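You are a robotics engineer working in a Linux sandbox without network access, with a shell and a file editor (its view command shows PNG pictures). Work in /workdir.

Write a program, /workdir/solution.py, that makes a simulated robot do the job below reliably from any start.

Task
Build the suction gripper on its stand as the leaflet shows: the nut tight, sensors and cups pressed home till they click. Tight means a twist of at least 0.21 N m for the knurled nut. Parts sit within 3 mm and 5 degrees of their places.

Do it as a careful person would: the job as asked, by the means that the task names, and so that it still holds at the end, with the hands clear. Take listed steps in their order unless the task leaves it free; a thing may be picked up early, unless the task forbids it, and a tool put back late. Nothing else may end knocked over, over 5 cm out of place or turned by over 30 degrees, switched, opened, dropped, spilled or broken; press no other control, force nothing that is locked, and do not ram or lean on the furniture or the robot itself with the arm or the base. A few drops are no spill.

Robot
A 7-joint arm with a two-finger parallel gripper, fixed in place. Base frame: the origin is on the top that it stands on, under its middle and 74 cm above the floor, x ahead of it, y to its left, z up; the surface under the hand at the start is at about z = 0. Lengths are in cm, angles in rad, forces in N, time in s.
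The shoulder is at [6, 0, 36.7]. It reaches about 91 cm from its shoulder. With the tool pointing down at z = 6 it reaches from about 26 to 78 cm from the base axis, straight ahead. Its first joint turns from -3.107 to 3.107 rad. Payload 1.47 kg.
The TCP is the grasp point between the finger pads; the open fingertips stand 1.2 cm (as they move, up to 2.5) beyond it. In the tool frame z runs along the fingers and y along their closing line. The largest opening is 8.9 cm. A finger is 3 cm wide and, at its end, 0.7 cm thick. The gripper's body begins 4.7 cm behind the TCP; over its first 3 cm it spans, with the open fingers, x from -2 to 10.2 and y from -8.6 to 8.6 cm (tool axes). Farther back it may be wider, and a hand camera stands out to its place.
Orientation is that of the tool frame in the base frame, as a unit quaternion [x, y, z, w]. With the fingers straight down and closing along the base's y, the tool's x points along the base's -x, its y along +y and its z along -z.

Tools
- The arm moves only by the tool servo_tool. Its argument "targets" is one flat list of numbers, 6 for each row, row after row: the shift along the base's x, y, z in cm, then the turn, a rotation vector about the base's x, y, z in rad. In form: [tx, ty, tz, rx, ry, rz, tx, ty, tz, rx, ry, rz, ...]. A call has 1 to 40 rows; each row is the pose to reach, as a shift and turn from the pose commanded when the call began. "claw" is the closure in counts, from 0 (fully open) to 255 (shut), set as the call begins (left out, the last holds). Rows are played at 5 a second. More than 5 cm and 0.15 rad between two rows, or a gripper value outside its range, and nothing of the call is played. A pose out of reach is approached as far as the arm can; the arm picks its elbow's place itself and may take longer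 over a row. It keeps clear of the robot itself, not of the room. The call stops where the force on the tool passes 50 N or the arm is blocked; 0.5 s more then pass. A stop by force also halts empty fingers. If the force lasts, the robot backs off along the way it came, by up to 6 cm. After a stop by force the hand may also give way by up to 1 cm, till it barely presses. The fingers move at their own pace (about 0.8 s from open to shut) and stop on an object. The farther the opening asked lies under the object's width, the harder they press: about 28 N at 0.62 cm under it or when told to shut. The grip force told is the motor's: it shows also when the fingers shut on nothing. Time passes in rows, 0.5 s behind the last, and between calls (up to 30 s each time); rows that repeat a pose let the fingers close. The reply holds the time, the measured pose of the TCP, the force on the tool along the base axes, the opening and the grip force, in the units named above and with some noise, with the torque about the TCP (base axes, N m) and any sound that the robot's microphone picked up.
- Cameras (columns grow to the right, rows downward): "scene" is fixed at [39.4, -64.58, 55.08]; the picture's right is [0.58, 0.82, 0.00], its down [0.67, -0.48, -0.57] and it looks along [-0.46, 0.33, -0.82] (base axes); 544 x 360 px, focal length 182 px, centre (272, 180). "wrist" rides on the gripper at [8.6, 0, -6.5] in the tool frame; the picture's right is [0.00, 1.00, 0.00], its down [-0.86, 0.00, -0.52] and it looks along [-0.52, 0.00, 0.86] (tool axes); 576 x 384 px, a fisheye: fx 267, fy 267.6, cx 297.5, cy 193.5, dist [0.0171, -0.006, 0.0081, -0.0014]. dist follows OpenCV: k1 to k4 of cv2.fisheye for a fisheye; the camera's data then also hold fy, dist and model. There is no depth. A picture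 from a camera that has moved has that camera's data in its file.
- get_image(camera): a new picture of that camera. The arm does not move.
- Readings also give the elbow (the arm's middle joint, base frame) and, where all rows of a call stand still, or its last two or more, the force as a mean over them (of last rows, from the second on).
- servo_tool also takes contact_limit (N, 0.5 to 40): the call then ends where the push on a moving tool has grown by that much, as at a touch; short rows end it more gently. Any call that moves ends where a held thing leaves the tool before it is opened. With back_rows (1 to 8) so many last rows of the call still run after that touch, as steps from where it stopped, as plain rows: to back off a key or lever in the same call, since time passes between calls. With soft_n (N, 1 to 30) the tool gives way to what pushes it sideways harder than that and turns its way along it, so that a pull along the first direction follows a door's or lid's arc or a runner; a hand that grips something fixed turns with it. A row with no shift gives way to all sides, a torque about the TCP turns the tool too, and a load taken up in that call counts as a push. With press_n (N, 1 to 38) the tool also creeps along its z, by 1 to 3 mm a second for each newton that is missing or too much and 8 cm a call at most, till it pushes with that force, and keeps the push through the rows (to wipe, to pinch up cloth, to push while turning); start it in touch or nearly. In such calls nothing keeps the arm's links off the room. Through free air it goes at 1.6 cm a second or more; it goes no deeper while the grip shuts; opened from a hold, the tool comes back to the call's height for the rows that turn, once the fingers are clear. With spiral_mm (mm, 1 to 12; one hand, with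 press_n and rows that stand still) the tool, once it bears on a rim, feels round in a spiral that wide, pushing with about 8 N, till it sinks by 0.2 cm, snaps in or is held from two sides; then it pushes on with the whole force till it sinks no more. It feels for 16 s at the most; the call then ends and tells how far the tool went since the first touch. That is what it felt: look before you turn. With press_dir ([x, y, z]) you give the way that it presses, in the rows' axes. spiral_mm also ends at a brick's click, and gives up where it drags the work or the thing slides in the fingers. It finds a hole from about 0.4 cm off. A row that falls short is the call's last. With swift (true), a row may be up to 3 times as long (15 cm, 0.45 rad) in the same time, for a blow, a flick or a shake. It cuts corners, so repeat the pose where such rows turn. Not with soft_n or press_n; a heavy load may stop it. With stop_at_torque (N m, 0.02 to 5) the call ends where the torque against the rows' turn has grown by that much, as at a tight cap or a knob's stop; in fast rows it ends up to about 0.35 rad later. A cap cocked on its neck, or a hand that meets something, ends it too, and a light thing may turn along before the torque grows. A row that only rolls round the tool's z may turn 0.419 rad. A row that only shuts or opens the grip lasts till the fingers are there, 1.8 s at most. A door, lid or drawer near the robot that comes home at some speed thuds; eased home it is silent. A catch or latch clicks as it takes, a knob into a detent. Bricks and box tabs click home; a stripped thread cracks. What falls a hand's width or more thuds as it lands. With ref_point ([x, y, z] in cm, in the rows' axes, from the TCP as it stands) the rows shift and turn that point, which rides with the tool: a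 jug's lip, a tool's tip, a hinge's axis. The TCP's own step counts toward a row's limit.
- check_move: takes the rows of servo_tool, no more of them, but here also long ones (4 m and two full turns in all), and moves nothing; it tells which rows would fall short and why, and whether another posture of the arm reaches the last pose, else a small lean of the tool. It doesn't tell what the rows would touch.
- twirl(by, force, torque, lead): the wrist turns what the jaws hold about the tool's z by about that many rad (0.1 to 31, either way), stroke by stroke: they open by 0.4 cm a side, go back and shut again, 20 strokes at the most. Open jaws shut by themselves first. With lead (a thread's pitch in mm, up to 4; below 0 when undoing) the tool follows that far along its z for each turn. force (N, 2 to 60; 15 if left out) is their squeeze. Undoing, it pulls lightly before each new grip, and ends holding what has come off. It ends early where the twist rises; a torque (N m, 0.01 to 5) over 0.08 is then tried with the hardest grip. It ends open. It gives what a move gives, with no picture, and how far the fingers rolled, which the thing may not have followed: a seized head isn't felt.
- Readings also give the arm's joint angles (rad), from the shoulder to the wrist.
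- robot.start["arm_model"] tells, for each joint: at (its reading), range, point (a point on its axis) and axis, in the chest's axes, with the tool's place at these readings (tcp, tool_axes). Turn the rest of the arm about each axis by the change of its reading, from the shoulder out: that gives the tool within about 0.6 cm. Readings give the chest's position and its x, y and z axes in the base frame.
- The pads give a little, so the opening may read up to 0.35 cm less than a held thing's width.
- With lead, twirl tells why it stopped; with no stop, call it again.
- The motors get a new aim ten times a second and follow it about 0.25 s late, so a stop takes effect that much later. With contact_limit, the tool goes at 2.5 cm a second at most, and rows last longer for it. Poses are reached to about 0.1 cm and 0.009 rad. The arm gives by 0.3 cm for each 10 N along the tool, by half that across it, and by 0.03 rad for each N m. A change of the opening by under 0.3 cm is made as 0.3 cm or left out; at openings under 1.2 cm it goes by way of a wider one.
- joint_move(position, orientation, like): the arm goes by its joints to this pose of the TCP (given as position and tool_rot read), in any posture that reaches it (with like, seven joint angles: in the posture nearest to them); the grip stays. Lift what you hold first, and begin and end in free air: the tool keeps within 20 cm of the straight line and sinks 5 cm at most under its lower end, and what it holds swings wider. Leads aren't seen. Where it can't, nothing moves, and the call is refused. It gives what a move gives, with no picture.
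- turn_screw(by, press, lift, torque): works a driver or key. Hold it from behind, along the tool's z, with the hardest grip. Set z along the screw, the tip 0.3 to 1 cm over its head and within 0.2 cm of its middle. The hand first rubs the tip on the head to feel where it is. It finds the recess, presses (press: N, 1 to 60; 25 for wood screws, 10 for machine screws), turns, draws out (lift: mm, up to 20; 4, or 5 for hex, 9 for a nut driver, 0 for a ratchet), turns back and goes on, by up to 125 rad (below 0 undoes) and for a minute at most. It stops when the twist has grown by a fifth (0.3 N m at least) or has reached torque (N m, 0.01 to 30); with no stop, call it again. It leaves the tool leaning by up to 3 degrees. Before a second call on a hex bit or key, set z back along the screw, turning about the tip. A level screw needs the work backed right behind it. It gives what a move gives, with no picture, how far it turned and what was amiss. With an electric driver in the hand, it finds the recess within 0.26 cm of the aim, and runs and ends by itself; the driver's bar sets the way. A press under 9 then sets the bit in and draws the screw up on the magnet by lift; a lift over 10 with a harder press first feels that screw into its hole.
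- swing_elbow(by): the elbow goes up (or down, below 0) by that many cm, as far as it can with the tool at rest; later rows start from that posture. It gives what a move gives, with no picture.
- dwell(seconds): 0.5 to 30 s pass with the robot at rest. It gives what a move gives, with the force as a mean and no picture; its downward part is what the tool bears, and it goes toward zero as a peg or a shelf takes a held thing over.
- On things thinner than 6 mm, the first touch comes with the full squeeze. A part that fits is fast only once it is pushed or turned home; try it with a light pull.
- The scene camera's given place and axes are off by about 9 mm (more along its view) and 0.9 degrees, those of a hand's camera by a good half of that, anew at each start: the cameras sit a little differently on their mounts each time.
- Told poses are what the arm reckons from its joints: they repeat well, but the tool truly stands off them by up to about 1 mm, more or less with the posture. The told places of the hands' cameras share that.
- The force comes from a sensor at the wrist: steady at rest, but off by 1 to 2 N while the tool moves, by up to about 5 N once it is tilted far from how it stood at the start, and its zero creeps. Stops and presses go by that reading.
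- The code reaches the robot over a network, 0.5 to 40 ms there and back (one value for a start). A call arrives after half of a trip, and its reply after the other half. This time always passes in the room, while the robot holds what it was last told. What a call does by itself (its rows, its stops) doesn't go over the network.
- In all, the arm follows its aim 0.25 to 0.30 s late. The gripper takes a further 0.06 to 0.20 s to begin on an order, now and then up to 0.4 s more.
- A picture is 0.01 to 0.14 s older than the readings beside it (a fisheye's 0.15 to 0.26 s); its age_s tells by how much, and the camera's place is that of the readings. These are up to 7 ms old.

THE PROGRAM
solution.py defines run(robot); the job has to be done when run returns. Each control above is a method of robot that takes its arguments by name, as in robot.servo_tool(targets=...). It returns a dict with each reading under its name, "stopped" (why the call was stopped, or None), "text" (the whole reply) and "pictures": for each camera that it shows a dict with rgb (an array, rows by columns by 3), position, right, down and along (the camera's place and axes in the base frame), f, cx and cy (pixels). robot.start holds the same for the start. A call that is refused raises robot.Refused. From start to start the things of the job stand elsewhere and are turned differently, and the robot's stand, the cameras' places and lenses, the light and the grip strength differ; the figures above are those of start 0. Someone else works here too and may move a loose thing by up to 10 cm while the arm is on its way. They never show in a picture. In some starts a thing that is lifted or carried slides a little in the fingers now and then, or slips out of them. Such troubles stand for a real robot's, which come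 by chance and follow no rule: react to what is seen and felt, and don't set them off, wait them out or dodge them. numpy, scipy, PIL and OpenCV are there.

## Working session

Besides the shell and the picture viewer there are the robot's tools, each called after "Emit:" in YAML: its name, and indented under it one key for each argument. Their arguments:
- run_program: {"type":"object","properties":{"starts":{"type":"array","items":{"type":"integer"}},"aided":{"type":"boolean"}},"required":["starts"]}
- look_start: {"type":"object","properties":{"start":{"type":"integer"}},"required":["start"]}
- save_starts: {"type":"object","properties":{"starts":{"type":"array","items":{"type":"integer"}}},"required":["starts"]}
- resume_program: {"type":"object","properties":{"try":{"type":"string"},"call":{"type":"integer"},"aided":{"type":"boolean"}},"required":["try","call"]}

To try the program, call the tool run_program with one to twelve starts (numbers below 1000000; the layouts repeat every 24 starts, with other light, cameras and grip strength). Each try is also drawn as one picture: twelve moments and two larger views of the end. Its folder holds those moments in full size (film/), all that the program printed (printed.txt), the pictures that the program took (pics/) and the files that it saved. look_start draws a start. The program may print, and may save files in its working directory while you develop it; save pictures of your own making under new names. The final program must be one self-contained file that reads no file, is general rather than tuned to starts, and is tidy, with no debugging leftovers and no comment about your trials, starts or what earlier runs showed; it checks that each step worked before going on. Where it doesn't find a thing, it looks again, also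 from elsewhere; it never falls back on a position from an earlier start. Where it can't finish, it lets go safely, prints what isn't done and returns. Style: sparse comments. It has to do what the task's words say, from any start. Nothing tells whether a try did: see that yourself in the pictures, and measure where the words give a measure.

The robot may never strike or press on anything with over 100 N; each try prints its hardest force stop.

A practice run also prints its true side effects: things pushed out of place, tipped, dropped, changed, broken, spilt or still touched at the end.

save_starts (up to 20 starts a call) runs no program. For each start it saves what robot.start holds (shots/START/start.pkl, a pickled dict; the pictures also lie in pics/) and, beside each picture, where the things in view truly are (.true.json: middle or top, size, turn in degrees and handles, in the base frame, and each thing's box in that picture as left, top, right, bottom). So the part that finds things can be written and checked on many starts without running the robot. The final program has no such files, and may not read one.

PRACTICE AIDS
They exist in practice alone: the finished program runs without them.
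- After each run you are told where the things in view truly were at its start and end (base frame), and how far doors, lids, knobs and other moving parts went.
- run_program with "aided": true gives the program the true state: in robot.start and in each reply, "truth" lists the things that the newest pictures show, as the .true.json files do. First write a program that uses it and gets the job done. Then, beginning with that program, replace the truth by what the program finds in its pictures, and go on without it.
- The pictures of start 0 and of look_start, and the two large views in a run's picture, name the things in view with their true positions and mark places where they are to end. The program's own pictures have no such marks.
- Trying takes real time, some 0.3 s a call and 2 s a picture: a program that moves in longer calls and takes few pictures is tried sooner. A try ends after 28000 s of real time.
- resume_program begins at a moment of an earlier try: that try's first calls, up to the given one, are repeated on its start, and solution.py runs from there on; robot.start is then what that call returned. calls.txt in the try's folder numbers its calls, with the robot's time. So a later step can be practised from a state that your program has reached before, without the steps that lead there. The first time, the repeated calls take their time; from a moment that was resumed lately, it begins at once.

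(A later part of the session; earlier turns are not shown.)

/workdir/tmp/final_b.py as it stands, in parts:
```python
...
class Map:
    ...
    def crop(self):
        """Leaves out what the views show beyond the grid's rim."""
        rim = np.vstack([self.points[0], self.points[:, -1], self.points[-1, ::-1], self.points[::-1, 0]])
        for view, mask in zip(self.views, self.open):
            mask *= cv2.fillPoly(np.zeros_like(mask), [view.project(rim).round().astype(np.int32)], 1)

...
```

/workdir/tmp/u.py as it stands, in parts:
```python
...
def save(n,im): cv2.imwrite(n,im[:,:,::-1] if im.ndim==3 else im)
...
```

Emit:
run_program:
  starts: [82,83,84,85,86,87,88,89,90,91,92,93]
  aided: false

```text
start 82: the program ran to its end; ended at 942 s after 547 calls; force stops 0; side effects: none; picture: runs/039_start82/film.png
truly, at the start (base frame, cm): carrier frame middle [33.9, -5.5, 1.2], turned 77.0 degrees; guide frame middle [21.7, 18.0, 0.5], turned -71.0 degrees; cup stem middle [46.3, -21.0, 3.2], turned 100.0 degrees; cup stem middle [69.0, -10.9, 3.2], turned 105.0 degrees; cup stem middle [52.9, 2.0, 3.2], turned -143.0 degrees; cup stem middle [77.5, -36.5, 3.2], turned 5.0 degrees; suction cup middle [57.5, -10.1, 2.1], turned 175.0 degrees; suction cup middle [66.3, -6.9, 1.1], turned -137.0 degrees; suction cup middle [51.5, -29.2, 1.1], turned -154.0 degrees; suction cup middle [65.4, -24.7, 2.7], turned 131.0 degrees; board sensor middle [82.1, -19.3, 2.0], turned -13.0 degrees; board sensor middle [51.5, -39.0, 2.0], turned -40.0 degrees; knurled nut middle [74.9, -31.3, 0.8], turned 148.0 degrees
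truly, at the end (base frame, cm): carrier frame middle [52.7, -8.1, 7.4], turned -45.0 degrees; guide frame middle [52.7, -8.2, 9.1], turned 134.0 degrees; cup stem middle [45.9, -7.2, 9.4], turned 76.0 degrees; cup stem middle [51.9, -1.3, 9.4], turned 70.0 degrees; cup stem middle [53.6, -15.0, 9.4], turned 170.0 degrees; cup stem middle [59.6, -9.1, 9.4], turned -14.0 degrees; suction cup middle [59.6, -9.1, 12.9], turned 155.0 degrees; suction cup middle [45.9, -7.2, 12.9], turned -57.0 degrees; suction cup middle [53.6, -15.0, 12.9], turned -168.0 degrees; suction cup middle [51.9, -1.3, 12.9], turned 107.0 degrees; board sensor middle [56.6, -12.1, 10.4], turned -42.0 degrees; board sensor middle [48.9, -4.2, 10.4], turned -44.0 degrees; knurled nut middle [52.7, -8.1, 10.1], turned -134.0 degrees; leaflet middle [71.9, 6.8, 13.3], turned -46.0 degrees; parts holder middle [65.9, -23.7, 0.8], turned -47.0 degrees
the carrier slipped out; trying again
the nut slipped out; trying again
The gripper is built.

start 83: the program ran to its end; ended at 774 s after 412 calls; force stops 0; side effects: none; picture: runs/039_start83/film.png
truly, at the start (base frame, cm): carrier frame middle [32.4, 17.2, 1.2], turned -155.0 degrees; guide frame middle [22.0, 31.0, 0.5], turned -52.0 degrees; cup stem middle [26.0, 6.2, 3.2], turned 145.0 degrees; cup stem middle [50.6, 9.0, 3.2], turned 62.0 degrees; cup stem middle [59.5, 1.2, 3.2], turned 102.0 degrees; cup stem middle [48.4, -29.4, 3.2], turned -2.0 degrees; suction cup middle [59.1, -3.4, 1.1], turned 147.0 degrees; suction cup middle [39.6, -13.2, 1.1], turned -51.0 degrees; suction cup middle [65.6, -17.7, 2.7], turned -107.0 degrees; suction cup middle [73.0, -15.8, 1.1], turned 108.0 degrees; board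 sensor middle [46.7, 13.5, 2.0], turned -73.0 degrees; board sensor middle [73.2, -4.3, 2.0], turned -21.0 degrees; knurled nut middle [50.2, -20.8, 1.0], turned -143.0 degrees; parts holder middle [59.4, -17.4, 0.8], turned -45.0 degrees
truly, at the end (base frame, cm): carrier frame middle [42.1, 2.5, 7.4], turned 134.0 degrees; guide frame middle [42.1, 2.5, 9.1], turned 134.0 degrees; cup stem middle [35.3, 3.5, 9.4], turned 83.0 degrees; cup stem middle [41.3, 9.3, 9.4], turned 21.0 degrees; cup stem middle [42.9, -4.4, 9.4], turned 71.0 degrees; suction cup middle [42.9, -4.4, 12.9], turned 108.0 degrees; suction cup middle [35.3, 3.5, 12.9], turned -104.0 degrees; suction cup middle [41.3, 9.3, 12.9], turned -135.0 degrees; suction cup middle [49.0, 1.5, 12.9], turned 32.0 degrees; board sensor middle [38.2, 6.5, 10.4], turned -103.0 degrees; board sensor middle [45.9, -1.4, 10.4], turned -16.0 degrees; knurled nut middle [42.1, 2.5, 10.1], turned -101.0 degrees; leaflet middle [61.0, 18.8, 13.3], turned -47.0 degrees; parts holder middle [59.4, -17.4, 0.8], turned -45.0 degrees
The gripper is built.

start 84: the program ran to its end; ended at 824 s after 480 calls; force stops 0; side effects: none; picture: runs/039_start84/film.png
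truly, at the start (base frame, cm): carrier frame middle [32.1, -14.3, 1.2], turned 103.0 degrees; guide frame middle [23.7, 5.6, 0.5], turned -62.0 degrees; cup stem middle [17.5, -30.7, 3.2], turned 121.0 degrees; cup stem middle [18.9, -43.5, 3.2], turned 13.0 degrees; cup stem middle [44.3, -68.7, 3.2], turned 22.0 degrees; cup stem middle [40.7, -58.4, 3.2], turned -117.0 degrees; suction cup middle [19.9, -38.1, 1.1], turned 76.0 degrees; suction cup middle [17.6, -71.2, 1.1], turned -167.0 degrees; suction cup middle [24.5, -72.8, 1.1], turned -47.0 degrees; suction cup middle [27.1, -38.1, 2.1], turned 24.0 degrees; board sensor middle [38.7, -35.8, 2.0], turned 68.0 degrees; board sensor middle [-0.4, -60.0, 2.0], turned -152.0 degrees; knurled nut middle [13.2, -45.3, 0.8], turned 25.0 degrees; parts holder middle [25.5, -56.0, 0.8], turned -90.0 degrees
truly, at the end (base frame, cm): carrier frame middle [26.5, -33.0, 7.4], turned 90.0 degrees; guide frame middle [26.6, -33.0, 9.1], turned -90.0 degrees; cup stem middle [22.3, -27.5, 9.4], turned 100.0 degrees; cup stem middle [22.3, -38.5, 9.4], turned -147.0 degrees; suction cup middle [22.3, -38.5, 12.9], turned -177.0 degrees; suction cup middle [30.7, -38.5, 12.9], turned -61.0 degrees; suction cup middle [22.3, -27.5, 12.9], turned 9.0 degrees; board sensor middle [26.6, -27.5, 10.4], turned 85.0 degrees; board sensor middle [26.6, -38.5, 10.4], turned -144.0 degrees; knurled nut middle [26.5, -33.0, 10.1], turned -12.0 degrees; leaflet middle [52.4, -33.0, 13.3], turned -90.0 degrees; parts holder middle [25.5, -56.0, 0.8], turned -90.0 degrees
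The gripper is built.

start 85: the program ran to its end; ended at 919 s after 530 calls; force stops 0; side effects: none; picture: runs/039_start85/film.png
truly, at the start (base frame, cm): carrier frame middle [23.3, 28.1, 1.2], turned 160.0 degrees; guide frame middle [2.5, 29.9, 0.5], turned -143.0 degrees; cup stem middle [43.8, 34.4, 3.2], turned 5.0 degrees; cup stem middle [34.0, 3.6, 3.2], turned -176.0 degrees; cup stem middle [59.0, 30.9, 3.2], turned 96.0 degrees; cup stem middle [66.7, 30.6, 3.2], turned 88.0 degrees; suction cup middle [76.1, 12.4, 1.1], turned -74.0 degrees; suction cup middle [76.9, 30.0, 1.1], turned -137.0 degrees; suction cup middle [45.8, 29.5, 1.1], turned -131.0 degrees; suction cup middle [72.3, 24.4, 1.1], turned 25.0 degrees; board sensor middle [43.4, 16.0, 2.0], turned -3.0 degrees; board sensor middle [41.1, 27.5, 2.0], turned 121.0 degrees; knurled nut middle [69.9, 7.9, 0.8], turned -129.0 degrees; parts holder middle [61.0, 20.5, 0.8], turned 0.0 degrees; leaflet middle [36.6, 48.1, 13.3], turned 1.0 degrees
truly, at the end (base frame, cm): carrier frame middle [38.0, 21.5, 7.4], turned 179.0 degrees; guide frame middle [38.0, 21.5, 9.1], turned -1.0 degrees; cup stem middle [32.6, 25.8, 9.4], turned -21.0 degrees; cup stem middle [32.5, 17.4, 9.4], turned 175.0 degrees; cup stem middle [43.5, 17.2, 9.4], turned 65.0 degrees; suction cup middle [32.5, 17.4, 12.9], turned -83.0 degrees; suction cup middle [43.6, 25.6, 12.9], turned -160.0 degrees; suction cup middle [43.5, 17.2, 12.9], turned -116.0 degrees; suction cup middle [32.6, 25.8, 12.9], turned 20.0 degrees; board sensor middle [43.5, 21.5, 10.4], turned -26.0 degrees; board sensor middle [32.5, 21.6, 10.4], turned 82.0 degrees; knurled nut middle [38.0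, 21.5, 10.1], turned -174.0 degrees; leaflet middle [36.6, 48.1, 13.3], turned 1.0 degrees; parts holder middle [61.0, 20.5, 0.8], turned 0.0 degrees
the grip on the cup failed; trying again
The gripper is built.

start 86: the program ran to its end; ended at 950 s after 501 calls; force stops 0; side effects: none; picture: runs/039_start86/film.png
truly, at the start (base frame, cm): carrier frame middle [18.8, 14.3, 1.2], turned 8.0 degrees; guide frame middle [31.2, 39.9, 0.5], turned -129.0 degrees; cup stem middle [38.0, 5.4, 3.2], turned -21.0 degrees; cup stem middle [18.5, -25.0, 3.2], turned 81.0 degrees; cup stem middle [43.8, -23.1, 3.2], turned 74.0 degrees; cup stem middle [39.0, -3.7, 3.2], turned 175.0 degrees; suction cup middle [32.1, 7.1, 2.1], turned -154.0 degrees; suction cup middle [33.7, -2.7, 2.1], turned -152.0 degrees; suction cup middle [19.0, -33.8, 1.1], turned -9.0 degrees; suction cup middle [18.2, -20.0, 1.1], turned 63.0 degrees; board sensor middle [13.0, -14.2, 2.0], turned -32.0 degrees; board sensor middle [25.5, -33.4, 2.0], turned 129.0 degrees; knurled nut middle [34.7, -34.4, 0.8], turned 137.0 degrees; leaflet middle [54.4, 4.7, 13.3], turned -95.0 degrees
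truly, at the end (base frame, cm): carrier frame middle [31.5, 2.1, 7.4], turned 90.0 degrees; guide frame middle [31.4, 2.0, 9.1], turned -90.0 degrees; cup stem middle [27.3, -3.5, 9.4], turned -121.0 degrees; cup stem middle [35.7, 7.6, 9.4], turned 44.0 degrees; cup stem middle [35.6, -3.4, 9.4], turned 44.0 degrees; suction cup middle [27.3, -3.5, 12.9], turned 27.0 degrees; suction cup middle [35.6, -3.4, 12.9], turned -174.0 degrees; suction cup middle [35.7, 7.6, 12.9], turned 3.0 degrees; suction cup middle [27.3, 7.6, 12.9], turned 70.0 degrees; board sensor middle [31.4, -3.5, 10.4], turned -10.0 degrees; board sensor middle [31.4, 7.5, 10.4], turned 128.0 degrees; knurled nut middle [31.5, 2.0, 10.1], turned 111.0 degrees; leaflet middle [54.4, 4.7, 13.3], turned -95.0 degrees; parts holder middle [30.5, -21.0, 0.8], turned -90.0 degrees
The gripper is built.

start 87: the program ran to its end; ended at 1055 s after 589 calls; force stops 0; side effects: none; picture: runs/039_start87/film.png
truly, at the start (base frame, cm): carrier frame middle [10.4, 38.7, 1.2], turned 13.0 degrees; guide frame middle [-7.5, 37.6, 0.5], turned 8.0 degrees; cup stem middle [50.2, 5.9, 3.2], turned 16.0 degrees; cup stem middle [33.6, 12.0, 3.2], turned 57.0 degrees; cup stem middle [18.1, 19.9, 3.2], turned -153.0 degrees; cup stem middle [23.0, 24.3, 3.2], turned -116.0 degrees; suction cup middle [17.5, 32.0, 1.1], turned -167.0 degrees; suction cup middle [52.6, 42.6, 1.1], turned 79.0 degrees; suction cup middle [59.6, 36.9, 2.7], turned 49.0 degrees; suction cup middle [35.6, 24.9, 1.1], turned -83.0 degrees; board sensor middle [46.6, 14.2, 2.0], turned 16.0 degrees; board sensor middle [57.2, 16.2, 2.0], turned -119.0 degrees; knurled nut middle [63.2, 26.8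, 0.8], turned -7.0 degrees; parts holder middle [51.0, 30.5, 0.8], turned 0.0 degrees
truly, at the end (base frame, cm): carrier frame middle [28.0, 31.5, 7.4], turned 0.0 degrees; guide frame middle [28.0, 31.4, 9.1], turned 180.0 degrees; cup stem middle [33.5, 27.3, 9.4], turned 9.0 degrees; cup stem middle [22.5, 35.7, 9.4], turned 35.0 degrees; cup stem middle [22.5, 27.3, 9.4], turned 178.0 degrees; suction cup middle [33.5, 35.7, 12.9], turned 125.0 degrees; suction cup middle [33.5, 27.3, 12.9], turned 8.0 degrees; suction cup middle [22.5, 27.3, 12.9], turned 14.0 degrees; suction cup middle [22.5, 35.7, 12.9], turned 172.0 degrees; board sensor middle [33.5, 31.4, 10.4], turned 28.0 degrees; board sensor middle [22.5, 31.4, 10.4], turned -142.0 degrees; knurled nut middle [28.0, 31.5, 10.1], turned -32.0 degrees; leaflet middle [28.5, 57.6, 13.3], turned -2.0 degrees; parts holder middle [51.0, 30.5, 0.8], turned 0.0 degrees
the cup is not where it was; trying again
the sensor slipped out; trying again
the grip on the cup failed; trying again
The gripper is built.

start 88: the program ran to its end; ended at 787 s after 439 calls; force stops 0; side effects: none; picture: runs/039_start88/film.png
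truly, at the start (base frame, cm): carrier frame middle [19.8, 24.7, 1.2], turned 7.0 degrees; guide frame middle [1.8, 33.7, 0.5], turned -119.0 degrees; cup stem middle [34.9, 7.9, 3.2], turned 78.0 degrees; cup stem middle [53.7, 31.5, 3.2], turned 62.0 degrees; cup stem middle [48.6, 12.2, 3.2], turned 128.0 degrees; cup stem middle [74.9, 35.1, 3.2], turned 3.0 degrees; suction cup middle [42.7, 31.4, 1.1], turned 131.0 degrees; suction cup middle [60.1, 5.4, 1.1], turned -134.0 degrees; suction cup middle [69.3, 8.0, 1.1], turned -67.0 degrees; suction cup middle [75.2, 9.1, 1.1], turned -142.0 degrees; board sensor middle [62.5, 37.0, 2.0], turned -36.0 degrees; board sensor middle [52.4, 3.9, 2.0], turned 98.0 degrees; knurled nut middle [40.8, 13.9, 0.8], turned -132.0 degrees; leaflet middle [36.0, 46.6, 13.3], turned -3.0 degrees
truly, at the end (base frame, cm): carrier frame middle [38.0, 21.5, 7.4], turned 0.0 degrees; guide frame middle [38.1, 21.5, 9.1], turned 180.0 degrees; cup stem middle [32.5, 17.3, 9.4], turned 60.0 degrees; cup stem middle [43.5, 17.3, 9.4], turned 29.0 degrees; cup stem middle [43.6, 25.7, 9.4], turned -25.0 degrees; suction cup middle [32.5, 17.3, 12.9], turned 106.0 degrees; suction cup middle [32.6, 25.7, 12.9], turned -140.0 degrees; suction cup middle [43.5, 17.3, 12.9], turned -75.0 degrees; suction cup middle [43.6, 25.7, 12.9], turned -149.0 degrees; board sensor middle [43.6, 21.5, 10.4], turned -69.0 degrees; board sensor middle [32.6, 21.6, 10.4], turned 94.0 degrees; knurled nut middle [38.0, 21.5, 10.1], turned 112.0 degrees; leaflet middle [36.0, 46.6, 13.3], turned -3.0 degrees; parts holder middle [61.0, 20.5, 0.8], turned 0.0 degrees
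The gripper is built.

start 89: the program ran to its end; ended at 854 s after 478 calls; force stops 0; side effects: none; picture: runs/039_start89/film.png
truly, at the start (base frame, cm): carrier frame middle [24.0, -11.6, 1.2], turned -3.0 degrees; guide frame middle [15.6, -26.4, 0.5], turned 4.0 degrees; cup stem middle [49.4, -19.5, 3.2], turned -11.0 degrees; cup stem middle [83.5, -8.9, 3.2], turned -120.0 degrees; cup stem middle [63.5, -0.1, 3.2], turned -49.0 degrees; cup stem middle [51.3, -4.5, 3.2], turned 129.0 degrees; suction cup middle [62.1, -10.7, 2.7], turned -179.0 degrees; suction cup middle [78.2, -23.5, 1.1], turned 38.0 degrees; suction cup middle [40.4, -21.9, 1.1], turned 3.0 degrees; suction cup middle [68.1, -28.2, 1.1], turned 41.0 degrees; board sensor middle [49.3, -38.9, 2.0], turned 77.0 degrees; board sensor middle [71.9, -35.2, 2.0], turned -22.0 degrees; knurled nut middle [49.1, -28.9, 0.8], turned 169.0 degrees; leaflet middle [44.9, 12.7, 13.3], turned 1.0 degrees; parts holder middle [66.0, -14.5, 0.8], turned 0.0 degrees
truly, at the end (base frame, cm): carrier frame middle [43.0, -13.5, 7.4], turned -1.0 degrees; guide frame middle [43.0, -13.5, 9.1], turned -1.0 degrees; cup stem middle [37.5, -17.6, 9.4], turned 13.0 degrees; cup stem middle [48.5, -17.8, 9.4], turned -49.0 degrees; suction cup middle [37.6, -9.2, 12.9], turned -168.0 degrees; suction cup middle [48.6, -9.4, 12.9], turned 101.0 degrees; suction cup middle [37.5, -17.6, 12.9], turned 51.0 degrees; suction cup middle [48.5, -17.8, 12.9], turned 62.0 degrees; board sensor middle [37.6, -13.4, 10.4], turned 122.0 degrees; board sensor middle [48.5, -13.6, 10.4], turned 10.0 degrees; knurled nut middle [43.0, -13.5, 10.1], turned 172.0 degrees; leaflet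 middle [44.9, 12.7, 13.3], turned 1.0 degrees; parts holder middle [66.0, -14.5, 0.8], turned 0.0 degrees
The gripper is built.

start 90: the program ran to its end; ended at 766 s after 443 calls; force stops 0; side effects: none; picture: runs/039_start90/film.png
truly, at the start (base frame, cm): carrier frame middle [30.9, -19.1, 1.2], turned 18.0 degrees; guide frame middle [31.2, 1.9, 0.5], turned -57.0 degrees; cup stem middle [14.2, -33.7, 3.2], turned 87.0 degrees; cup stem middle [10.6, -51.6, 3.2], turned 71.0 degrees; cup stem middle [20.0, -44.9, 3.2], turned -60.0 degrees; cup stem middle [42.6, -37.1, 3.2], turned -93.0 degrees; suction cup middle [37.6, -43.3, 1.1], turned -172.0 degrees; suction cup middle [19.6, -56.7, 1.1], turned -138.0 degrees; suction cup middle [23.5, -51.8, 2.7], turned 24.0 degrees; suction cup middle [29.9, -48.8, 1.1], turned 109.0 degrees; board sensor middle [43.2, -49.0, 2.0], turned -30.0 degrees; board sensor middle [43.3, -64.9, 2.0], turned -141.0 degrees; knurled nut middle [23.3, -77.6, 0.8], turned 38.0 degrees; parts holder middle [30.5, -61.0, 0.8], turned -90.0 degrees; leaflet middle [56.4, -35.1, 13.3], turned -89.0 degrees
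truly, at the end (base frame, cm): carrier frame middle [31.5, -38.0, 7.4], turned -91.0 degrees; guide frame middle [31.4, -38.0, 9.1], turned -90.0 degrees; cup stem middle [27.3, -32.5, 9.4], turned 73.0 degrees; cup stem middle [27.2, -43.5, 9.4], turned -78.0 degrees; cup stem middle [35.7, -32.6, 9.4], turned -123.0 degrees; suction cup middle [35.7, -43.6, 12.9], turned 105.0 degrees; suction cup middle [35.7, -32.6, 12.9], turned 148.0 degrees; suction cup middle [27.3, -32.5, 12.9], turned 7.0 degrees; suction cup middle [27.2, -43.5, 12.9], turned 114.0 degrees; board sensor middle [31.5, -32.5, 10.4], turned -52.0 degrees; board sensor middle [31.4, -43.5, 10.4], turned -171.0 degrees; knurled nut middle [31.5, -38.0, 10.1], turned -8.0 degrees; leaflet middle [56.4, -35.1, 13.3], turned -89.0 degrees; parts holder middle [30.5, -61.0, 0.8], turned -90.0 degrees
The gripper is built.

start 91: the program ran to its end; ended at 921 s after 502 calls; force stops 0; side effects: none; picture: runs/039_start91/film.png
truly, at the start (base frame, cm): carrier frame middle [26.5, 9.9, 1.2], turned 96.0 degrees; guide frame middle [-1.8, 28.2, 0.5], turned -46.0 degrees; cup stem middle [41.8, 20.8, 3.2], turned -152.0 degrees; cup stem middle [43.8, 7.9, 3.2], turned 25.0 degrees; cup stem middle [64.4, 39.6, 3.2], turned 148.0 degrees; cup stem middle [54.0, 9.8, 3.2], turned 21.0 degrees; suction cup middle [73.1, 21.3, 1.1], turned -41.0 degrees; suction cup middle [42.4, 39.7, 1.1], turned 79.0 degrees; suction cup middle [59.3, 34.2, 1.1], turned -7.0 degrees; suction cup middle [60.4, 16.0, 1.1], turned 65.0 degrees; board sensor middle [37.4, 20.1, 2.0], turned 30.0 degrees; board sensor middle [22.4, 29.4, 2.0], turned 51.0 degrees; knurled nut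 middle [64.2, 25.5, 2.4], turned 128.0 degrees
truly, at the end (base frame, cm): carrier frame middle [33.0, 26.5, 7.4], turned -1.0 degrees; guide frame middle [33.0, 26.5, 9.1], turned 179.0 degrees; cup stem middle [38.5, 22.3, 9.4], turned 177.0 degrees; cup stem middle [27.5, 22.4, 9.4], turned 14.0 degrees; cup stem middle [27.6, 30.8, 9.4], turned 9.0 degrees; suction cup middle [38.6, 30.7, 12.9], turned 66.0 degrees; suction cup middle [27.5, 22.4, 12.9], turned 151.0 degrees; suction cup middle [27.6, 30.8, 12.9], turned -120.0 degrees; suction cup middle [38.5, 22.3, 12.9], turned -26.0 degrees; board sensor middle [27.5, 26.6, 10.4], turned -4.0 degrees; board sensor middle [38.5, 26.5, 10.4], turned -9.0 degrees; knurled nut middle [33.0, 26.5, 10.1], turned 40.0 degrees; leaflet middle [36.1, 53.0, 13.3], turned 1.0 degrees; parts holder middle [56.0, 25.5, 0.8], turned 0.0 degrees
the grip on the cup failed; trying again
The gripper is built.

start 92: the program ran to its end; ended at 751 s after 430 calls; force stops 0; side effects: none; picture: runs/039_start92/film.png
truly, at the start (base frame, cm): carrier frame middle [38.7, 12.7, 1.2], turned -176.0 degrees; guide frame middle [19.7, 39.5, 0.5], turned 92.0 degrees; cup stem middle [82.4, 28.8, 3.2], turned -178.0 degrees; cup stem middle [60.6, 17.6, 3.2], turned -108.0 degrees; cup stem middle [53.2, 43.4, 3.2], turned -116.0 degrees; suction cup middle [50.2, 16.1, 1.1], turned 89.0 degrees; suction cup middle [40.0, 41.6, 1.1], turned 79.0 degrees; suction cup middle [59.1, 42.9, 1.1], turned 97.0 degrees; suction cup middle [48.1, 38.5, 1.1], turned -122.0 degrees; board sensor middle [40.9, 21.3, 2.0], turned 178.0 degrees; board sensor middle [49.5, 22.4, 2.0], turned 6.0 degrees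; knurled nut middle [69.4, 24.3, 2.4], turned 145.0 degrees; parts holder middle [68.0, 30.9, 0.8], turned -4.0 degrees
truly, at the end (base frame, cm): carrier frame middle [48.0, 31.5, 7.4], turned 179.0 degrees; guide frame middle [48.0, 31.5, 9.1], turned -1.0 degrees; cup stem middle [53.5, 27.2, 9.4], turned 162.0 degrees; cup stem middle [42.6, 35.8, 9.4], turned -126.0 degrees; cup stem middle [42.5, 27.4, 9.4], turned -160.0 degrees; suction cup middle [42.5, 27.4, 12.9], turned 71.0 degrees; suction cup middle [42.6, 35.8, 12.9], turned -78.0 degrees; suction cup middle [53.5, 27.2, 12.9], turned 88.0 degrees; suction cup middle [53.6, 35.6, 12.9], turned 151.0 degrees; board sensor middle [42.5, 31.6, 10.4], turned 72.0 degrees; board sensor middle [53.5, 31.5, 10.4], turned -22.0 degrees; knurled nut middle [48.0, 31.5, 10.1], turned 96.0 degrees; leaflet middle [48.0, 57.4, 13.3], turned 0.0 degrees; parts holder middle [68.0, 30.9, 0.8], turned -4.0 degrees
The gripper is built.

start 93: the program ran to its end; ended at 965 s after 549 calls; force stops 0; side effects: none; picture: runs/039_start93/film.png
truly, at the start (base frame, cm): carrier frame middle [44.3, 12.0, 1.2], turned 35.0 degrees; guide frame middle [21.3, 10.0, 0.5], turned -79.0 degrees; cup stem middle [58.7, 57.1, 3.2], turned 16.0 degrees; cup stem middle [24.5, 30.7, 3.2], turned 176.0 degrees; cup stem middle [49.9, 24.1, 3.2], turned -98.0 degrees; cup stem middle [60.9, 21.9, 3.2], turned -108.0 degrees; suction cup middle [39.7, 30.9, 1.1], turned -152.0 degrees; suction cup middle [40.3, 48.9, 1.1], turned 132.0 degrees; suction cup middle [65.5, 43.6, 1.1], turned -77.0 degrees; suction cup middle [44.8, 43.5, 2.7], turned -70.0 degrees; board sensor middle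 [43.0, 27.5, 2.0], turned 98.0 degrees; board sensor middle [44.5, 56.5, 2.0], turned -108.0 degrees; knurled nut middle [54.3, 59.7, 0.8], turned -178.0 degrees
truly, at the end (base frame, cm): carrier frame middle [32.9, 28.0, 7.4], turned 44.0 degrees; guide frame middle [32.9, 27.9, 9.1], turned -136.0 degrees; cup stem middle [39.8, 28.8, 9.4], turned 163.0 degrees; cup stem middle [31.9, 21.1, 9.4], turned -84.0 degrees; suction cup middle [39.8, 28.8, 12.9], turned -150.0 degrees; suction cup middle [26.1, 27.1, 12.9], turned -147.0 degrees; suction cup middle [33.9, 34.8, 12.9], turned 173.0 degrees; suction cup middle [31.9, 21.1, 12.9], turned -75.0 degrees; board sensor middle [28.9, 24.1, 10.4], turned 149.0 degrees; board sensor middle [36.8, 31.8, 10.4], turned -123.0 degrees; knurled nut middle [32.9, 27.9, 10.1], turned 159.0 degrees; leaflet middle [14.7, 46.7, 13.3], turned 46.0 degrees; parts holder middle [49.8, 43.5, 0.8], turned 45.0 degrees
the sensor slipped out; trying again
the grip on the nut failed; trying again
the cup slipped out; trying again
The gripper is built.
```

View /workdir/runs/039_start84/film.png

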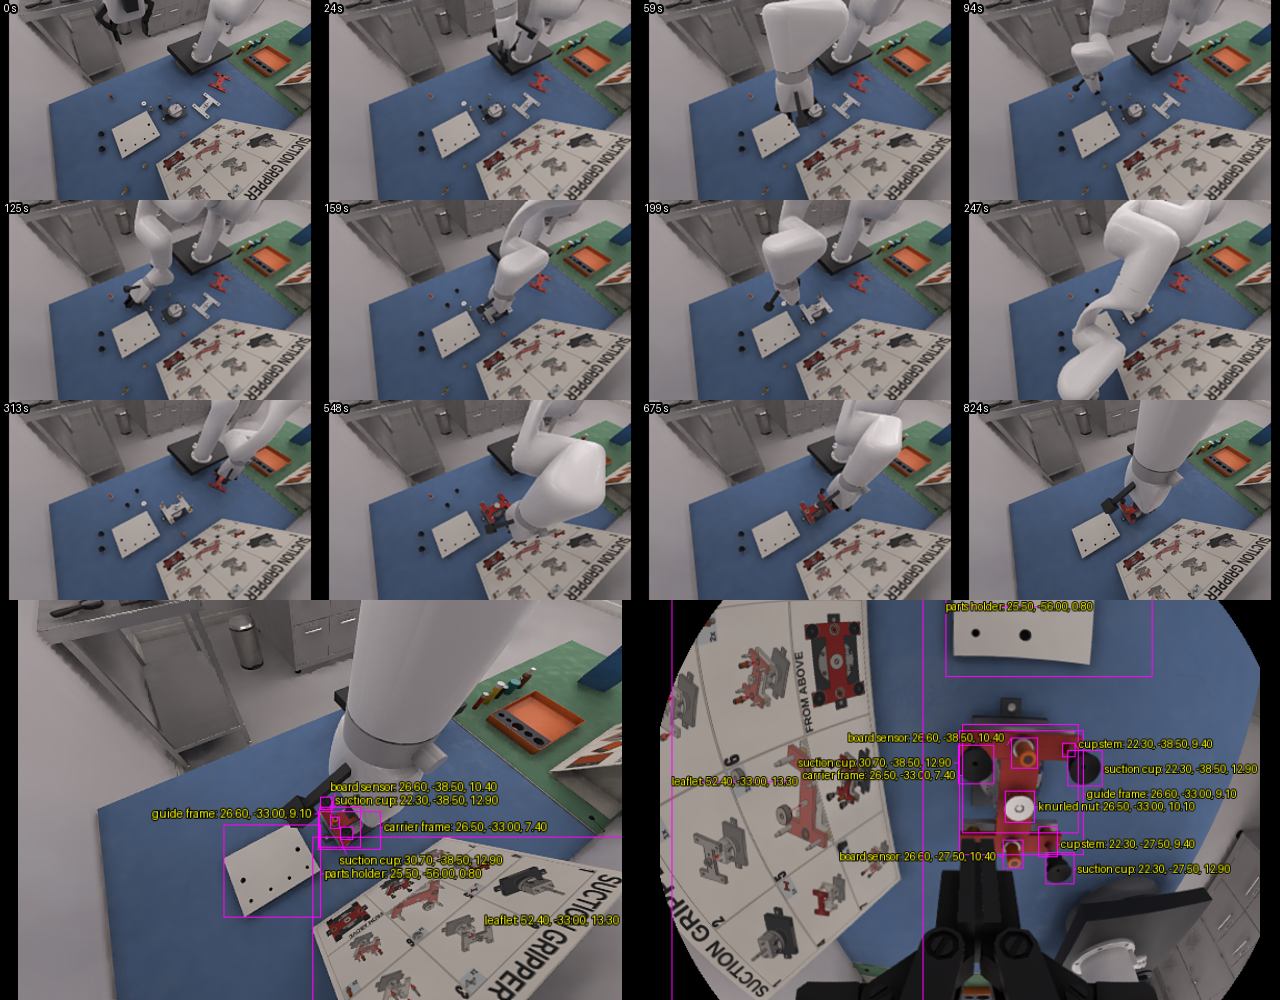

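```bash
cd /workdir; ls runs/039_start84 runs/039_start84/film; sed -n 1500,2019p solution.py
```

```text
runs/039_start84:
calls.txt
film
film.png
pics
printed.txt
solution.py

runs/039_start84/film:
00_0s.png
01_24s.png
02_59s.png
03_94s.png
04_125s.png
05_159s.png
06_199s.png
07_247s.png
08_313s.png
09_548s.png
10_675s.png
11_824s.png
        random, best = np.random.default_rng(len(self.chain.barred)), None

        def clear(tool):
            return self.world.clearance(tool, 0, skip=[part]) >= 0.25

        for k in range(30000 * bool(pushes)):
            if best and k > 5000:
                break
            (along, gains), (side, lean, turn, higher, end) = pushes[k % len(pushes)], random.random(5)
            behind = random.random() < 0.6
            tool = pose(turn=1.1 * lean * np.array([np.cos(7 * side), np.sin(7 * side), 0])) @ pitched(0 * Z, 7 * turn)
            tips = apply(tool, hand.skin[hand.skin[:, 2] > 2])
            aim = part.centre + (2 * end - 1) * spare * part.axis - tips[tips[:, 2] < tips[:, 2].min() + 0.5].mean(0)
            tool = shifted(tool, (*aim[:2], level - 0.4 + 0.9 * higher - tips[:, 2].min()))
            while Body('hand', tool, hand).gap(skin) < 0.3:
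                tool = shifted(tool, -0.25 * along if behind else 0.15 * Z)
            path = (shifted(tool, s * along - 0.3 * Z * (not behind)) for s in range(7 if behind else 4))
            ends = list(zip(gains, list(itertools.takewhile(clear, path))[1:]))
            gain, place = max(ends, key=lambda pair: pair[0], default=(0, None))
            cost = lean + (2 * max(tool[:3, 2] @ -along, 0) + higher if behind else 3) - 2 * np.sqrt(abs(gain))
            if gain > 0.2 and (not best or cost < best.cost) and self.chain.inverse(place) is not None:
                found = self.free_way(part, tool, 0, 0)
                if found and all(clear(shifted(place, at - tool[:3, 3])) for at in stations(found[1])):
                    best = Grasp(tool, 0, part.centre, cost, way=found[1], place=place)
        return best

    def over(self, part, hold, seat, hover):
        """The tool's pose with the held part in its seat, to be reached from a height above."""
        if part.kind in FRAMES:
            turns = (0, np.pi)
        else:
            seat = pose(seat[:3, 3])
            now = heading((seat @ inv(hold))[:3, 0])
            offsets = np.array([0, 0.5, -0.5, 1.1, -1.1, 1.57, -1.57, 2.2, -2.2, 3.14])
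            turns = heading(self.world.stand.T[:3, 0]) - now + offsets
        options = []
        for turn in turns:
            tool = seat @ pose(turn=turn * Z) @ inv(hold)
            q = self.chain.inverse(tool)
            if q is not None and self.chain.inverse(shifted(tool, hover * Z), q) is not None:
                gap = self.world.clearance(shifted(tool, 0.5 * Z), GRIPS[part.kind][0][1] + 1.2, self.chain.links(q))
                options.append((0.1 * len(options) + max(abs(q[6]) - 1.5, 0) + 3 * max(0.5 - gap, 0), tool))
        if not options:
            raise Mishap(f'the seat of the {part.kind} is out of reach')
        return min(options, key=lambda option: option[0])[1]


# ---------------------------------------------------------------- the job

# The steps of the leaflet: the part, what it goes on, and its seat there.
STEPS = ([('carrier', 'stand', (0, 0, BLOCK_TOP))] + [('stem', 'carrier', (x, y, 0.07)) for x, y in CORNERS]
         + [('guide', 'carrier', (0, 0, 2.4)), ('nut', 'guide', (0, 0, 0.8))]
         + [('sensor', 'guide', (x, y, -0.17)) for x, y in GROMMETS]
         + [('cup', 'guide', (x, y, 3.2)) for x, y in CORNERS])
# How far above its seat a part can first touch, and how far above it it may rest once it is in its hole.
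ENTRY = {'carrier': (4.55, 0.3), 'stem': (0.93, 0.35), 'guide': (4.0, 0.3), 'nut': (1.35, 1.0), 'sensor': (1.2, 0.6),
         'cup': (0.78, 0.4)}
# Where to look, in the stand's axes, from how far, and how the camera is turned.
SURVEY = [(0, 0, 24, 1.5), (-14, 9, 32, 1.0), (-36, 2, 32, 0), (-18, -10, 32, -0.7), (0, -2, 24, -1.5),
          (13, -16, 32, -0.7), (33, -14, 32, 0), (33, 9, 32, 0), (13, 8, 30, 0.7)]
NUT_TORQUE = 0.3
LEAST_NUT_TORQUE = 0.25
THREAD_MM = 1.25
MOST_PUSH = 30
# How far the arm gives across the tool for each newton; giving way by that much keeps a push straight.
SIDE_GIVE = 0.015


class Builder:
    def __init__(self, robot):
        self.robot, self.world = robot, World()
        self.arm = Arm(robot, self.world)
        self.planner = Planner(self.world, self.arm.chain)
        self.searches, self.imprint, self.released, self.cleared = 0, None, None, []

    @property
    def to_do(self):
        return [step for step in STEPS if step not in self.world.mounted]

    def seat(self, step):
        """The body that a step's part goes on, and the part's pose there; None while that body is not mounted."""
        base = next((b for b in (self.world.stand, *self.world.mounted.values()) if b.kind == step[1]), None)
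        return base and (base, base.T @ pose(step[2]))

    def build(self):
        self.persist(self.find_place)
        self.persist(self.clear_stand)
        for _ in range(2 * len(STEPS)):
            if self.to_do:
                self.persist(lambda: self.mount(self.to_do[0]))

    def persist(self, action):
        """Repeats an action till it tells that it is through, and sorts things out after each mishap."""
        trouble, mishaps = None, 0
        for _ in range(30):
            try:
                if trouble:
                    self.recover(trouble.where)
                    trouble = None
                through = action()
                self.arm.chain.barred.clear()
                if through:
                    return
            except Mishap as mishap:
                trouble, mishaps = mishap, mishaps + 1
                if mishaps > 11:
                    break
                print(f'{mishap}; trying again')
        raise trouble or Mishap('no part could be brought into reach')

    # ------------------------------------------------------------ looking

    def find_place(self):
        arm, world = self.arm, self.world
        views = [arm.look()]
        for turn in (0, 1.5, -1.5, 0.7):
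            world.stand = stand = find_stand(views)
            if stand:
                views += arm.look_at(stand.T[:3, 3], 44, turn)
                stand = find_stand(views)
                if stand and merit(stand) > 0.35 and find_leaflet(stand.T, views).score > 0.4:
                    break
            views += arm.look_at(unvisited(views), 46, -turn)
        else:
            world.stand = None
            raise Mishap('the stand was not found')
        world.stand, world.holder, world.loose = stand, None, []
        world.find_bounds(views)
        views += self.survey()
        arm.mount = calibrate([stand], views, world.things, arm.mount)
        world.find_bounds(views)
        world.find_frames(views)
        arm.mount = calibrate([b for b in world.things if b.kind in ('stand', *FRAMES)], views, world.things, arm.mount)
        world.find_small(views)
        return True

    def survey(self, turned=0.0):
        return [view for x, y, distance, turn in SURVEY
                for view in self.arm.look_at(apply(self.world.stand.T, (x, y, 0)), distance, wrap(turn + turned))]

    def look_round(self, point, distance, count=3):
        turns = np.linspace(-1.3, 1.3, count) + 0.3 * np.sin(self.searches)
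        return [view for turn in turns for view in self.arm.look_at(point, distance, turn, (0, 0.7, 0.35))]

    def search(self, where=None):
        """Looks near a place, then all over the table and round the stand, till no part is lacking."""
        world, views = self.world, []
        self.searches += 1
        for stage in ('near', 'table', 'stand')[where is None:]:
            self.mind_frames()
            if stage == 'near':
                views += self.look_round(where * (1, 1, 0), 28)
            elif stage == 'table':
                views += self.survey((0.6, -0.6, 1.2)[self.searches % 3])
                world.find_bounds(views)
            else:
                for k, at in enumerate(ring(8, 2, 5)):
                    turn = wrap(1.26 * k + self.searches) / 2
                    views += self.arm.look_at(apply(world.stand.T, at), 22, turn, (0.7, 0.35))
            world.update(views, [(step[0], self.seat(step)[1]) for step in self.to_do if self.seat(step)])
            if not any(map(world.lacking, COUNTS)):
                break
        self.mind_frames()

    def mind_frames(self):
        """Keeps the hand high while a frame may hang from it, or stand up somewhere unseen."""
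        self.arm.cruise = HIGH_CRUISE if any(map(self.world.lacking, FRAMES)) else CRUISE

    def refind(self, part):
        """Fixes a part's place from close by, and checks that its neighbours have stayed."""
        world, views = self.world, [self.arm.look()]
        for other in world.loose + [world.holder] * bool(world.holder):
            if other is not part and np.linalg.norm(other.centre - part.centre) < 18 and world.has_left(other, views):
                raise Mishap(f'a {other.kind} has moved', other.centre)
        if not world.confirms(part, views):
            views += self.look_round(part.centre, 22, 2)
            if not world.confirms(part, views, True):
                world.forget(part)
                raise Mishap(f'the {part.kind} is not where it was', part.centre)

    def learn_hold(self):
        """Notes how a small part looks in the fingers while it still rests where it was."""
        arm, part, view = self.arm, self.arm.held, self.arm.look()
        level = from_axes(0 * Z, np.cross(arm.tool[:3, 1], Z), Z)[:3, :3]
        fit(part, [view], self.world.things, (0.1, 0.1, 0.02, 0.002, 0.005, 0), (4, 3, 2, 2), level)
        arm.hold = inv(arm.tool) @ part.T
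        if part.seen * part.score > 6:
            self.imprint = Match(view, part, self.world.things)
            self.imprint.search(3)

    def check_hold(self, view):
        """Finds how the part sits in the fingers, where it may have slid down, been pushed up or swung."""
        arm, part = self.arm, self.arm.held
        axes, pads = arm.tool[:3, :3], apply(arm.tool, 1.8 * Z)
        spread = (0.2, 0.05, 0.2, 0.005, 0.06, 0.02) if part.kind in FRAMES else (0.06, 0.03, 0.08, 0.002, 0.015, 0)

        def fitted(drop, swing, spread=spread, spans=(4, 3, 2, 2)):
            T = shifted(nudged(part.T, np.r_[0 * Z, swing * Y], pads, axes), -drop * Z)
            return fit(Body(part.kind, T), [view], self.world.things, spread, spans, axes, pads, self.imprint)

        best = firm = fitted(0, 0)
        if merit(firm) < (0.5 if part.kind == 'cup' else 0.75):
            swings = (0, 0.07, -0.07, 0.14, -0.14) if self.imprint and part.kind in ('stem', 'sensor') else (0,)
            drops = np.arange(-0.5, 1.1 if part.kind in FRAMES else 1.8, 0.25)
            slid = max((fitted(drop, swing) for drop in drops for swing in swings), key=merit)
            if part.kind in FRAMES and merit(slid) < 0.4:
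                slid = max((fitted(0.4, swing, (0.5, 0.05, 0.5, 0.005, 0.06, 0.02), WIDE_SPANS)
                            for swing in np.arange(-1.5, 1.5, 0.05)), key=merit)
            if merit(slid) > max(merit(firm) + 0.15, 0.38 if self.imprint and firm.seen else 0.45):
                best = slid
        part.T, arm.hold = best.T, inv(arm.tool) @ best.T

    # ------------------------------------------------------------ handling

    def approach(self, part, plan):
        """Brings the fingers to a part by the grasp that plan gives; returns it, or None where there is none."""
        arm = self.arm
        for _ in range(3):
            grasp = plan(part)
            if grasp is None:
                return None
            arm.set_width(grasp.opening)
            arm.travel(grasp.way[-1])
            before = part.T
            self.refind(part)
            change = part.T @ inv(before)
            if np.linalg.norm(apply(change, grasp.point) - grasp.point) < 0.4 and np.trace(change[:3, :3]) > 2.98:
                break
        else:
            raise Mishap(f'the {part.kind} does not lie still', part.centre)
        way = [change @ T for T in grasp.way]
        if arm.off(grasp.way[-1]) > 1:
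            arm.travel(way[-1])
        for k in range(len(way) - 2, -1, -1):
            if arm.creep(way[k], 5) > 0.3:
                self.back_out(way[k + 1:])
                arm.chain.barred.append(way[0])
                raise Mishap(f'the way to the {part.kind} is blocked', part.centre)
        arm.line(way[0], rest=1)
        return replace(grasp, way=way, point=apply(change, grasp.point))

    def take(self, part, plan):
        """Grips and lifts a part; returns the grasp, or None where plan has none."""
        arm, grasp = self.arm, self.approach(part, plan)
        if grasp is None:
            return None
        arm.set_width(0)
        if not 0.6 * grasp.width < arm.width < pinched(part, arm.tool, grasp.width) + 0.3:
            arm.set_width(grasp.opening)
            self.back_out(grasp.way[1:])
            self.world.forget(part)
            raise Mishap(f'the grip on the {part.kind} failed', part.centre)
        point = apply(inv(arm.tool), grasp.point)
        arm.held, arm.hold = part, pose(-point[1] * Y) @ inv(arm.tool) @ part.T
        part.T = arm.tool @ arm.hold
        self.world.loose.remove(part)
        self.imprint = None
        if part.kind not in FRAMES:
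            self.learn_hold()
        self.back_out(grasp.way[1:])
        return grasp

    def rake_out(self, part):
        """Pushes or drags a part that can't be gripped toward the open, if the fingers can get at it."""
        arm, stroke = self.arm, self.approach(part, self.planner.stroke)
        if stroke is None:
            return
        by = (stroke.place - stroke.tool)[:3, 3]
        if by[2] < -0.1:
            arm.creep(shifted(arm.tool, -0.8 * Z), 2, 0.2)
            arm.shift(by * (1, 1, 0), step=0.15, press_n=3, press_dir=[0, 0, -1], soft_n=8)
        else:
            arm.creep(shifted(arm.tool, by), 9)
        self.back_out([shifted(T, (arm.tool - stroke.way[0])[:3, 3] * (1, 1, 0)) for T in stroke.way])
        arm.chain.barred.append(stroke.way[0])
        self.world.loose.remove(part)
        raise Mishap(f'the {part.kind} had to be raked out', part.centre)

    def back_out(self, way):
        for T in way:
            self.arm.line(T, step=1.5)

    def let_go(self):
        arm = self.arm
        part, arm.held = arm.held, None
        arm.set_width(min(max(arm.width, pinched(part, arm.tool, arm.width)) + 1.4, OPEN))

    def rise(self, least=0.0):
        arm = self.arm
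        arm.shift(max(least, arm.cruise + 0.3 - arm.lowest(arm.tool)) * Z, step=1.5, rest=2)

    def put_down(self, place):
        """Sets the held part on the table, with the tool about at place."""
        arm, world, part = self.arm, self.world, self.arm.held
        arm.travel(shifted(place, (arm.cruise + 0.3) * Z))
        view, planned = arm.look(), lean_in_hand(arm.tool, part)
        at = apply(place @ arm.hold, part.shape.centre) * (1, 1, 0)
        self.check_hold(view)
        if not world.is_bare(at, view, part):
            raise Mishap('the place on the table is taken')
        pitch = np.arcsin(place[2, 0]) + np.clip(wrap(lean_in_hand(arm.tool, part) - planned), -0.15, 0.15)
        place = self.planner.set_down(part, arm.hold, arm.width, at, heading(place[:3, 0]), pitch)[0]
        arm.line(shifted(place, 2.2 * Z))
        if arm.creep(shifted(place, -0.4 * Z), 3, 0.2) > 0.7 and not arm.stopped:
            arm.chain.barred.append(place)
            raise Mishap('the arm cannot get down to the table')
        self.let_go()
        part.T = settled(part)
        self.rise(apply(part.T, part.shape.skin)[:, 2].max() + 2 - arm.lowest(arm.tool))
        world.loose.append(part)
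        self.mind_frames()
        self.refind(part)

    def move_aside(self, part):
        grasp = self.take(part, self.planner.aside)
        if grasp:
            self.mind_frames()
            self.put_down(grasp.place)
        return bool(grasp)

    def put_back(self):
        """Sets whatever the hand holds down in the open."""
        arm, part = self.arm, self.arm.held
        lean, grasp = lean_in_hand(arm.tool, part), Grasp(arm.tool, pinched(part, arm.tool, arm.width), None, 0)
        for pitch in (lean, lean - np.pi / 2, lean + np.pi / 2, 0):
            place = self.planner.place(part, grasp, wrap(pitch), {})
            if place is not None and -0.95 < wrap(pitch) < 1.25:
                return self.put_down(place)
        raise Mishap(f'there is no room for the {part.kind}')

    def recover(self, where):
        self.rise(2)
        if self.arm.held:
            self.put_back()
        elif self.world.table is not None:
            self.arm.set_width(OPEN)
            self.search(where)

    def clear_stand(self):
        """Moves one of the parts away that the growing gripper would shut in; tells whether none is left."""
        world, frames, built = self.world, {'stand': self.world.stand.T}, []
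        if any(map(world.lacking, COUNTS)) and self.searches < 3:
            world.ghosts = []
            raise Mishap('not all parts were found')
        for kind, base, seat in STEPS:
            built.append(Body(kind, frames[base] @ pose(seat)))
            frames[kind] = built[-1].T
        for part in sorted((b for b in world.loose if b.kind != 'carrier'), key=lambda b: -b.centre[2]):
            gap = min(b.gap(apply(part.T, part.shape.skin), 11) for b in built)
            world.planned = built
            shut_in = gap < 1 or (gap < 11 and not self.planner.direct(part))
            world.planned = []
            if shut_in and self.move_aside(part):
                return False
        return True

    # ------------------------------------------------------------ mounting

    def mount(self, step):
        """Mounts a step's part, or else brings one nearer to a grasp; tells whether it is mounted."""
        world, kind = self.world, step[0]
        base, seat = self.seat(step)
        parts = sorted((b for b in world.loose if b.kind == kind), key=lambda b: np.linalg.norm((b.T - seat)[:3, 3]))
        if not parts:
            world.ghosts = [b for b in world.ghosts if b.kind != kind]
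            raise Mishap(f'no {kind} was found')
        in_line = kind not in FRAMES or abs(parts[0].T[:3, 0] @ seat[:3, 1]) < 0.1
        seated = np.linalg.norm((parts[0].T - seat)[:3, 3]) < 0.3 and tilt(parts[0]) < 0.1 and in_line
        if seated and (self.released == step or kind in ('stem', 'guide', 'nut')):
            if kind == 'nut':
                self.arm.set_width(4.2)
                self.arm.travel(pitched(seat[:3, 3] + 9 * Z, azimuth(seat[:, 3])))
                self.tighten(parts[0], seat[2, 3])
                self.rise(5)
            world.loose.remove(parts[0])
            world.mounted[step] = parts[0]
            return True
        if kind == 'guide':
            self.check_stems(base)
        for part in parts:
            if self.take(part, self.planner.direct):
                self.insert(part, base, pose(step[2]))
                self.released = step
                self.confirm(part)
                world.mounted[step] = part
                return True
        if not any(map(self.move_aside, parts)):
            self.set_free(parts)
        return False

    def set_free(self, parts):
        """Looks closer at parts that can't be gripped; then moves a neighbour away, or else rakes one of them out."""
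        world = self.world
        for part in parts:
            self.arm.look_at(part.centre, 22)
            self.refind(part)
        near = [b for b in world.loose if any(np.linalg.norm(b.centre - part.centre) < 12 for part in parts)]
        for body in parts + [b for b in near if b not in parts + self.cleared]:
            if self.move_aside(body):
                self.cleared.append(body)
                return
        for part in parts:
            self.rake_out(part)
        self.arm.chain.barred.clear()
        for part in parts:
            world.forget(part)
        raise Mishap(f'no {parts[0].kind} can be gripped', parts[0].centre)

    def check_stems(self, carrier):
        """Makes sure that all stems still stand in their holes before the guide goes over them."""
        views = self.look_round(carrier.centre, 24, 2)
        if any(b.kind == 'stem' and self.world.has_left(b, views) for b in self.world.mounted.values()):
            raise Mishap('a stem has left its hole', carrier.centre)

    def insert(self, part, base, seat):
        arm, world = self.arm, self.world
        entry, inside = ENTRY[part.kind]
        hover = entry + 2.0
        for _ in range(3):
            arm.travel(shifted(self.planner.over(part, arm.hold, base.T @ seat, hover), hover * Z))
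            view = arm.look()
            self.check_hold(view)
            fit(base, [view], world.things + [part], (0.15, 0.15, 0.04, 0, 0, 0.012), (4, 3, 2, 2))
            goal, clicks = self.planner.over(part, arm.hold, base.T @ seat, hover), arm.clicks
            if arm.creep(shifted(goal, (entry + 0.7) * Z), 4, 0.3) < 0.3:
                arm.line(shifted(goal, (entry + 0.6) * Z), rest=2)
            if self.sink(goal, inside):
                break
            arm.shift((goal[2, 3] + hover - arm.tool[2, 3]) * Z, step=0.5)
        else:
            raise Mishap(f'the {part.kind} does not go in')
        self.let_go()
        if part.kind == 'nut':
            self.tighten(part, apply(base.T, seat[:3, 3])[2])
        part.T = pose(apply(base.T, seat[:3, 3]), heading(base.T[:3, 0]) * Z)
        if part.kind in ('sensor', 'cup') and arm.clicks == clicks:
            self.press(part)
        self.rise(5)

    def sink(self, goal, inside):
        """Lowers the part into its hole, feeling for it where it lands on the rim."""
        arm = self.arm
        for k in range(4):
            arm.creep(shifted(arm.tool, (goal[2, 3] - 0.3 - arm.tool[2, 3]) * Z), 4, 0.25)
            short = arm.tool[2, 3] - goal[2, 3]
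            if short < inside or k == 3:
                break
            arm.shift(0 * Z, rest=2, press_n=8, spiral_mm=3.5, press_dir=[0, 0, -1])
            if arm.tool[2, 3] - goal[2, 3] > short - 0.25:
                break
        return arm.tool[2, 3] - goal[2, 3] < inside

    def press(self, part):
        """Pushes on the part's top with the shut fingers, harder step by step, till it clicks."""
        arm, clicks = self.arm, self.arm.clicks
        top = pitched(part.T[:3, 3] + (part.shape.hi[2] + tip_depth(0)) * Z, heading(arm.tool[:3, 0]))
        arm.shift((top[2, 3] + 1.2 - arm.tool[2, 3]) * Z, step=1.5)
        arm.set_width(0)
        arm.line(shifted(top, Z), rest=2)
        zero = arm.force
        if arm.creep(shifted(top, -0.8 * Z), 3, 0.25) < 0.3:
            raise Mishap(f'the {part.kind} is not in its seat', part.centre)
        for _ in range(12):
            if arm.clicks > clicks or arm.force[2] - zero[2] > MOST_PUSH:
                break
            arm.shift(SIDE_GIVE * (arm.force - zero) * (1, 1, 0) - 0.25 * Z, rest=1)
        if arm.clicks == clicks:
            raise Mishap(f'the {part.kind} does not click', part.centre)

    def tighten(self, nut, seat_level):
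        """Turns the nut down till the twist has stopped the wrist twice; it squeezes harder once the nut is down."""
        arm, stops = self.arm, 0
        tips = 0.35 + tip_depth(2.7)
        arm.line(pitched(nut.T[:3, 3] + tips * Z, heading(arm.tool[:3, 0])), step=0.5, rest=1)
        for k in range(9):
            if arm.tool[2, 3] < seat_level + tips - 0.15:
                arm.shift((seat_level + tips + 0.1 - arm.tool[2, 3]) * Z, rest=1)
            arm.note(self.robot.twirl(by=3 if stops else 20, lead=THREAD_MM, force=35 if stops or k > 2 else 15,
                                      torque=NUT_TORQUE if k < 4 else LEAST_NUT_TORQUE))
            stops += 'torque' in (arm.stopped or '')
            if stops == 2:
                return
        raise Mishap('the nut does not get tight', nut.centre)

    def confirm(self, part):
        """Checks by eye, from up to three sides, that a part sits in its seat."""
        arm, seat, views = self.arm, part.T, []
        for turn in (None, 1.2, -1.2):
            views += [arm.look()] if turn is None else arm.look_at(part.centre, 19, turn, (0, 0.35))
            part.T = seat
            fit(part, views, self.world.things, (0.15, 0.15, 0.03, 0, 0, 0.01 * (part.kind in FRAMES)), (4, 3, 2, 2))
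            if merit(part) > PLAIN[part.kind] and np.linalg.norm((part.T - seat)[:3, 3]) < 0.28:
                return
        raise Mishap(f'the {part.kind} is not in its seat', part.centre)

    def finish(self):
        """Leaves the hand empty and clear of everything."""
        arm = self.arm
        try:
            if arm.held:
                self.rise(2)
                self.put_back()
        except Mishap as mishap:
            print(mishap)
        if arm.held:
            depth, arm.held = arm.lowest(arm.tool), None
            arm.creep(shifted(arm.tool, -depth * Z))
            arm.set_width(arm.width + 3)
        arm.shift(max(24 - arm.lowest(arm.tool), 0) * Z)


def run(robot):
    builder = Builder(robot)
    try:
        builder.build()
    except (Mishap, robot.Refused) as trouble:
        print(f'Giving up: {trouble}.')
    builder.finish()
    left = ', '.join(kind for kind, _, _ in builder.to_do)
    print(f'Not mounted: {left}.' if left else 'The gripper is built.')
```

```bash
cd /workdir; ls runs/039_start84/pics | tail -8; python3 - <<'E'
from PIL import Image
import glob
fs=sorted(glob.glob('runs/039_start84/pics/*wrist.png'))[-6:]
ims=[Image.open(f).convert('RGB') for f in fs]
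w,h=ims[0].size
M=Image.new('RGB',(3*w,2*h))
for i,im in enumerate(ims): M.paste(im,((i%3)*w,(i//3)*h))
M.save('tmp/m84.png')
M=Image.new('RGB',(4*400,3*300))
for i,s in enumerate(range(82,94)):
    im=Image.open(f'runs/039_start{s}/film.png').convert('RGB').crop((660,600,1260,1000)).resize((400,300))
    M.paste(im,((i%4)*400,(i//4)*300))
M.save('tmp/m039.png')
E
```

```text
497_wrist.json
497_wrist.png
502_wrist.json
502_wrist.png
507_wrist.json
507_wrist.png
526_wrist.json
526_wrist.png
```

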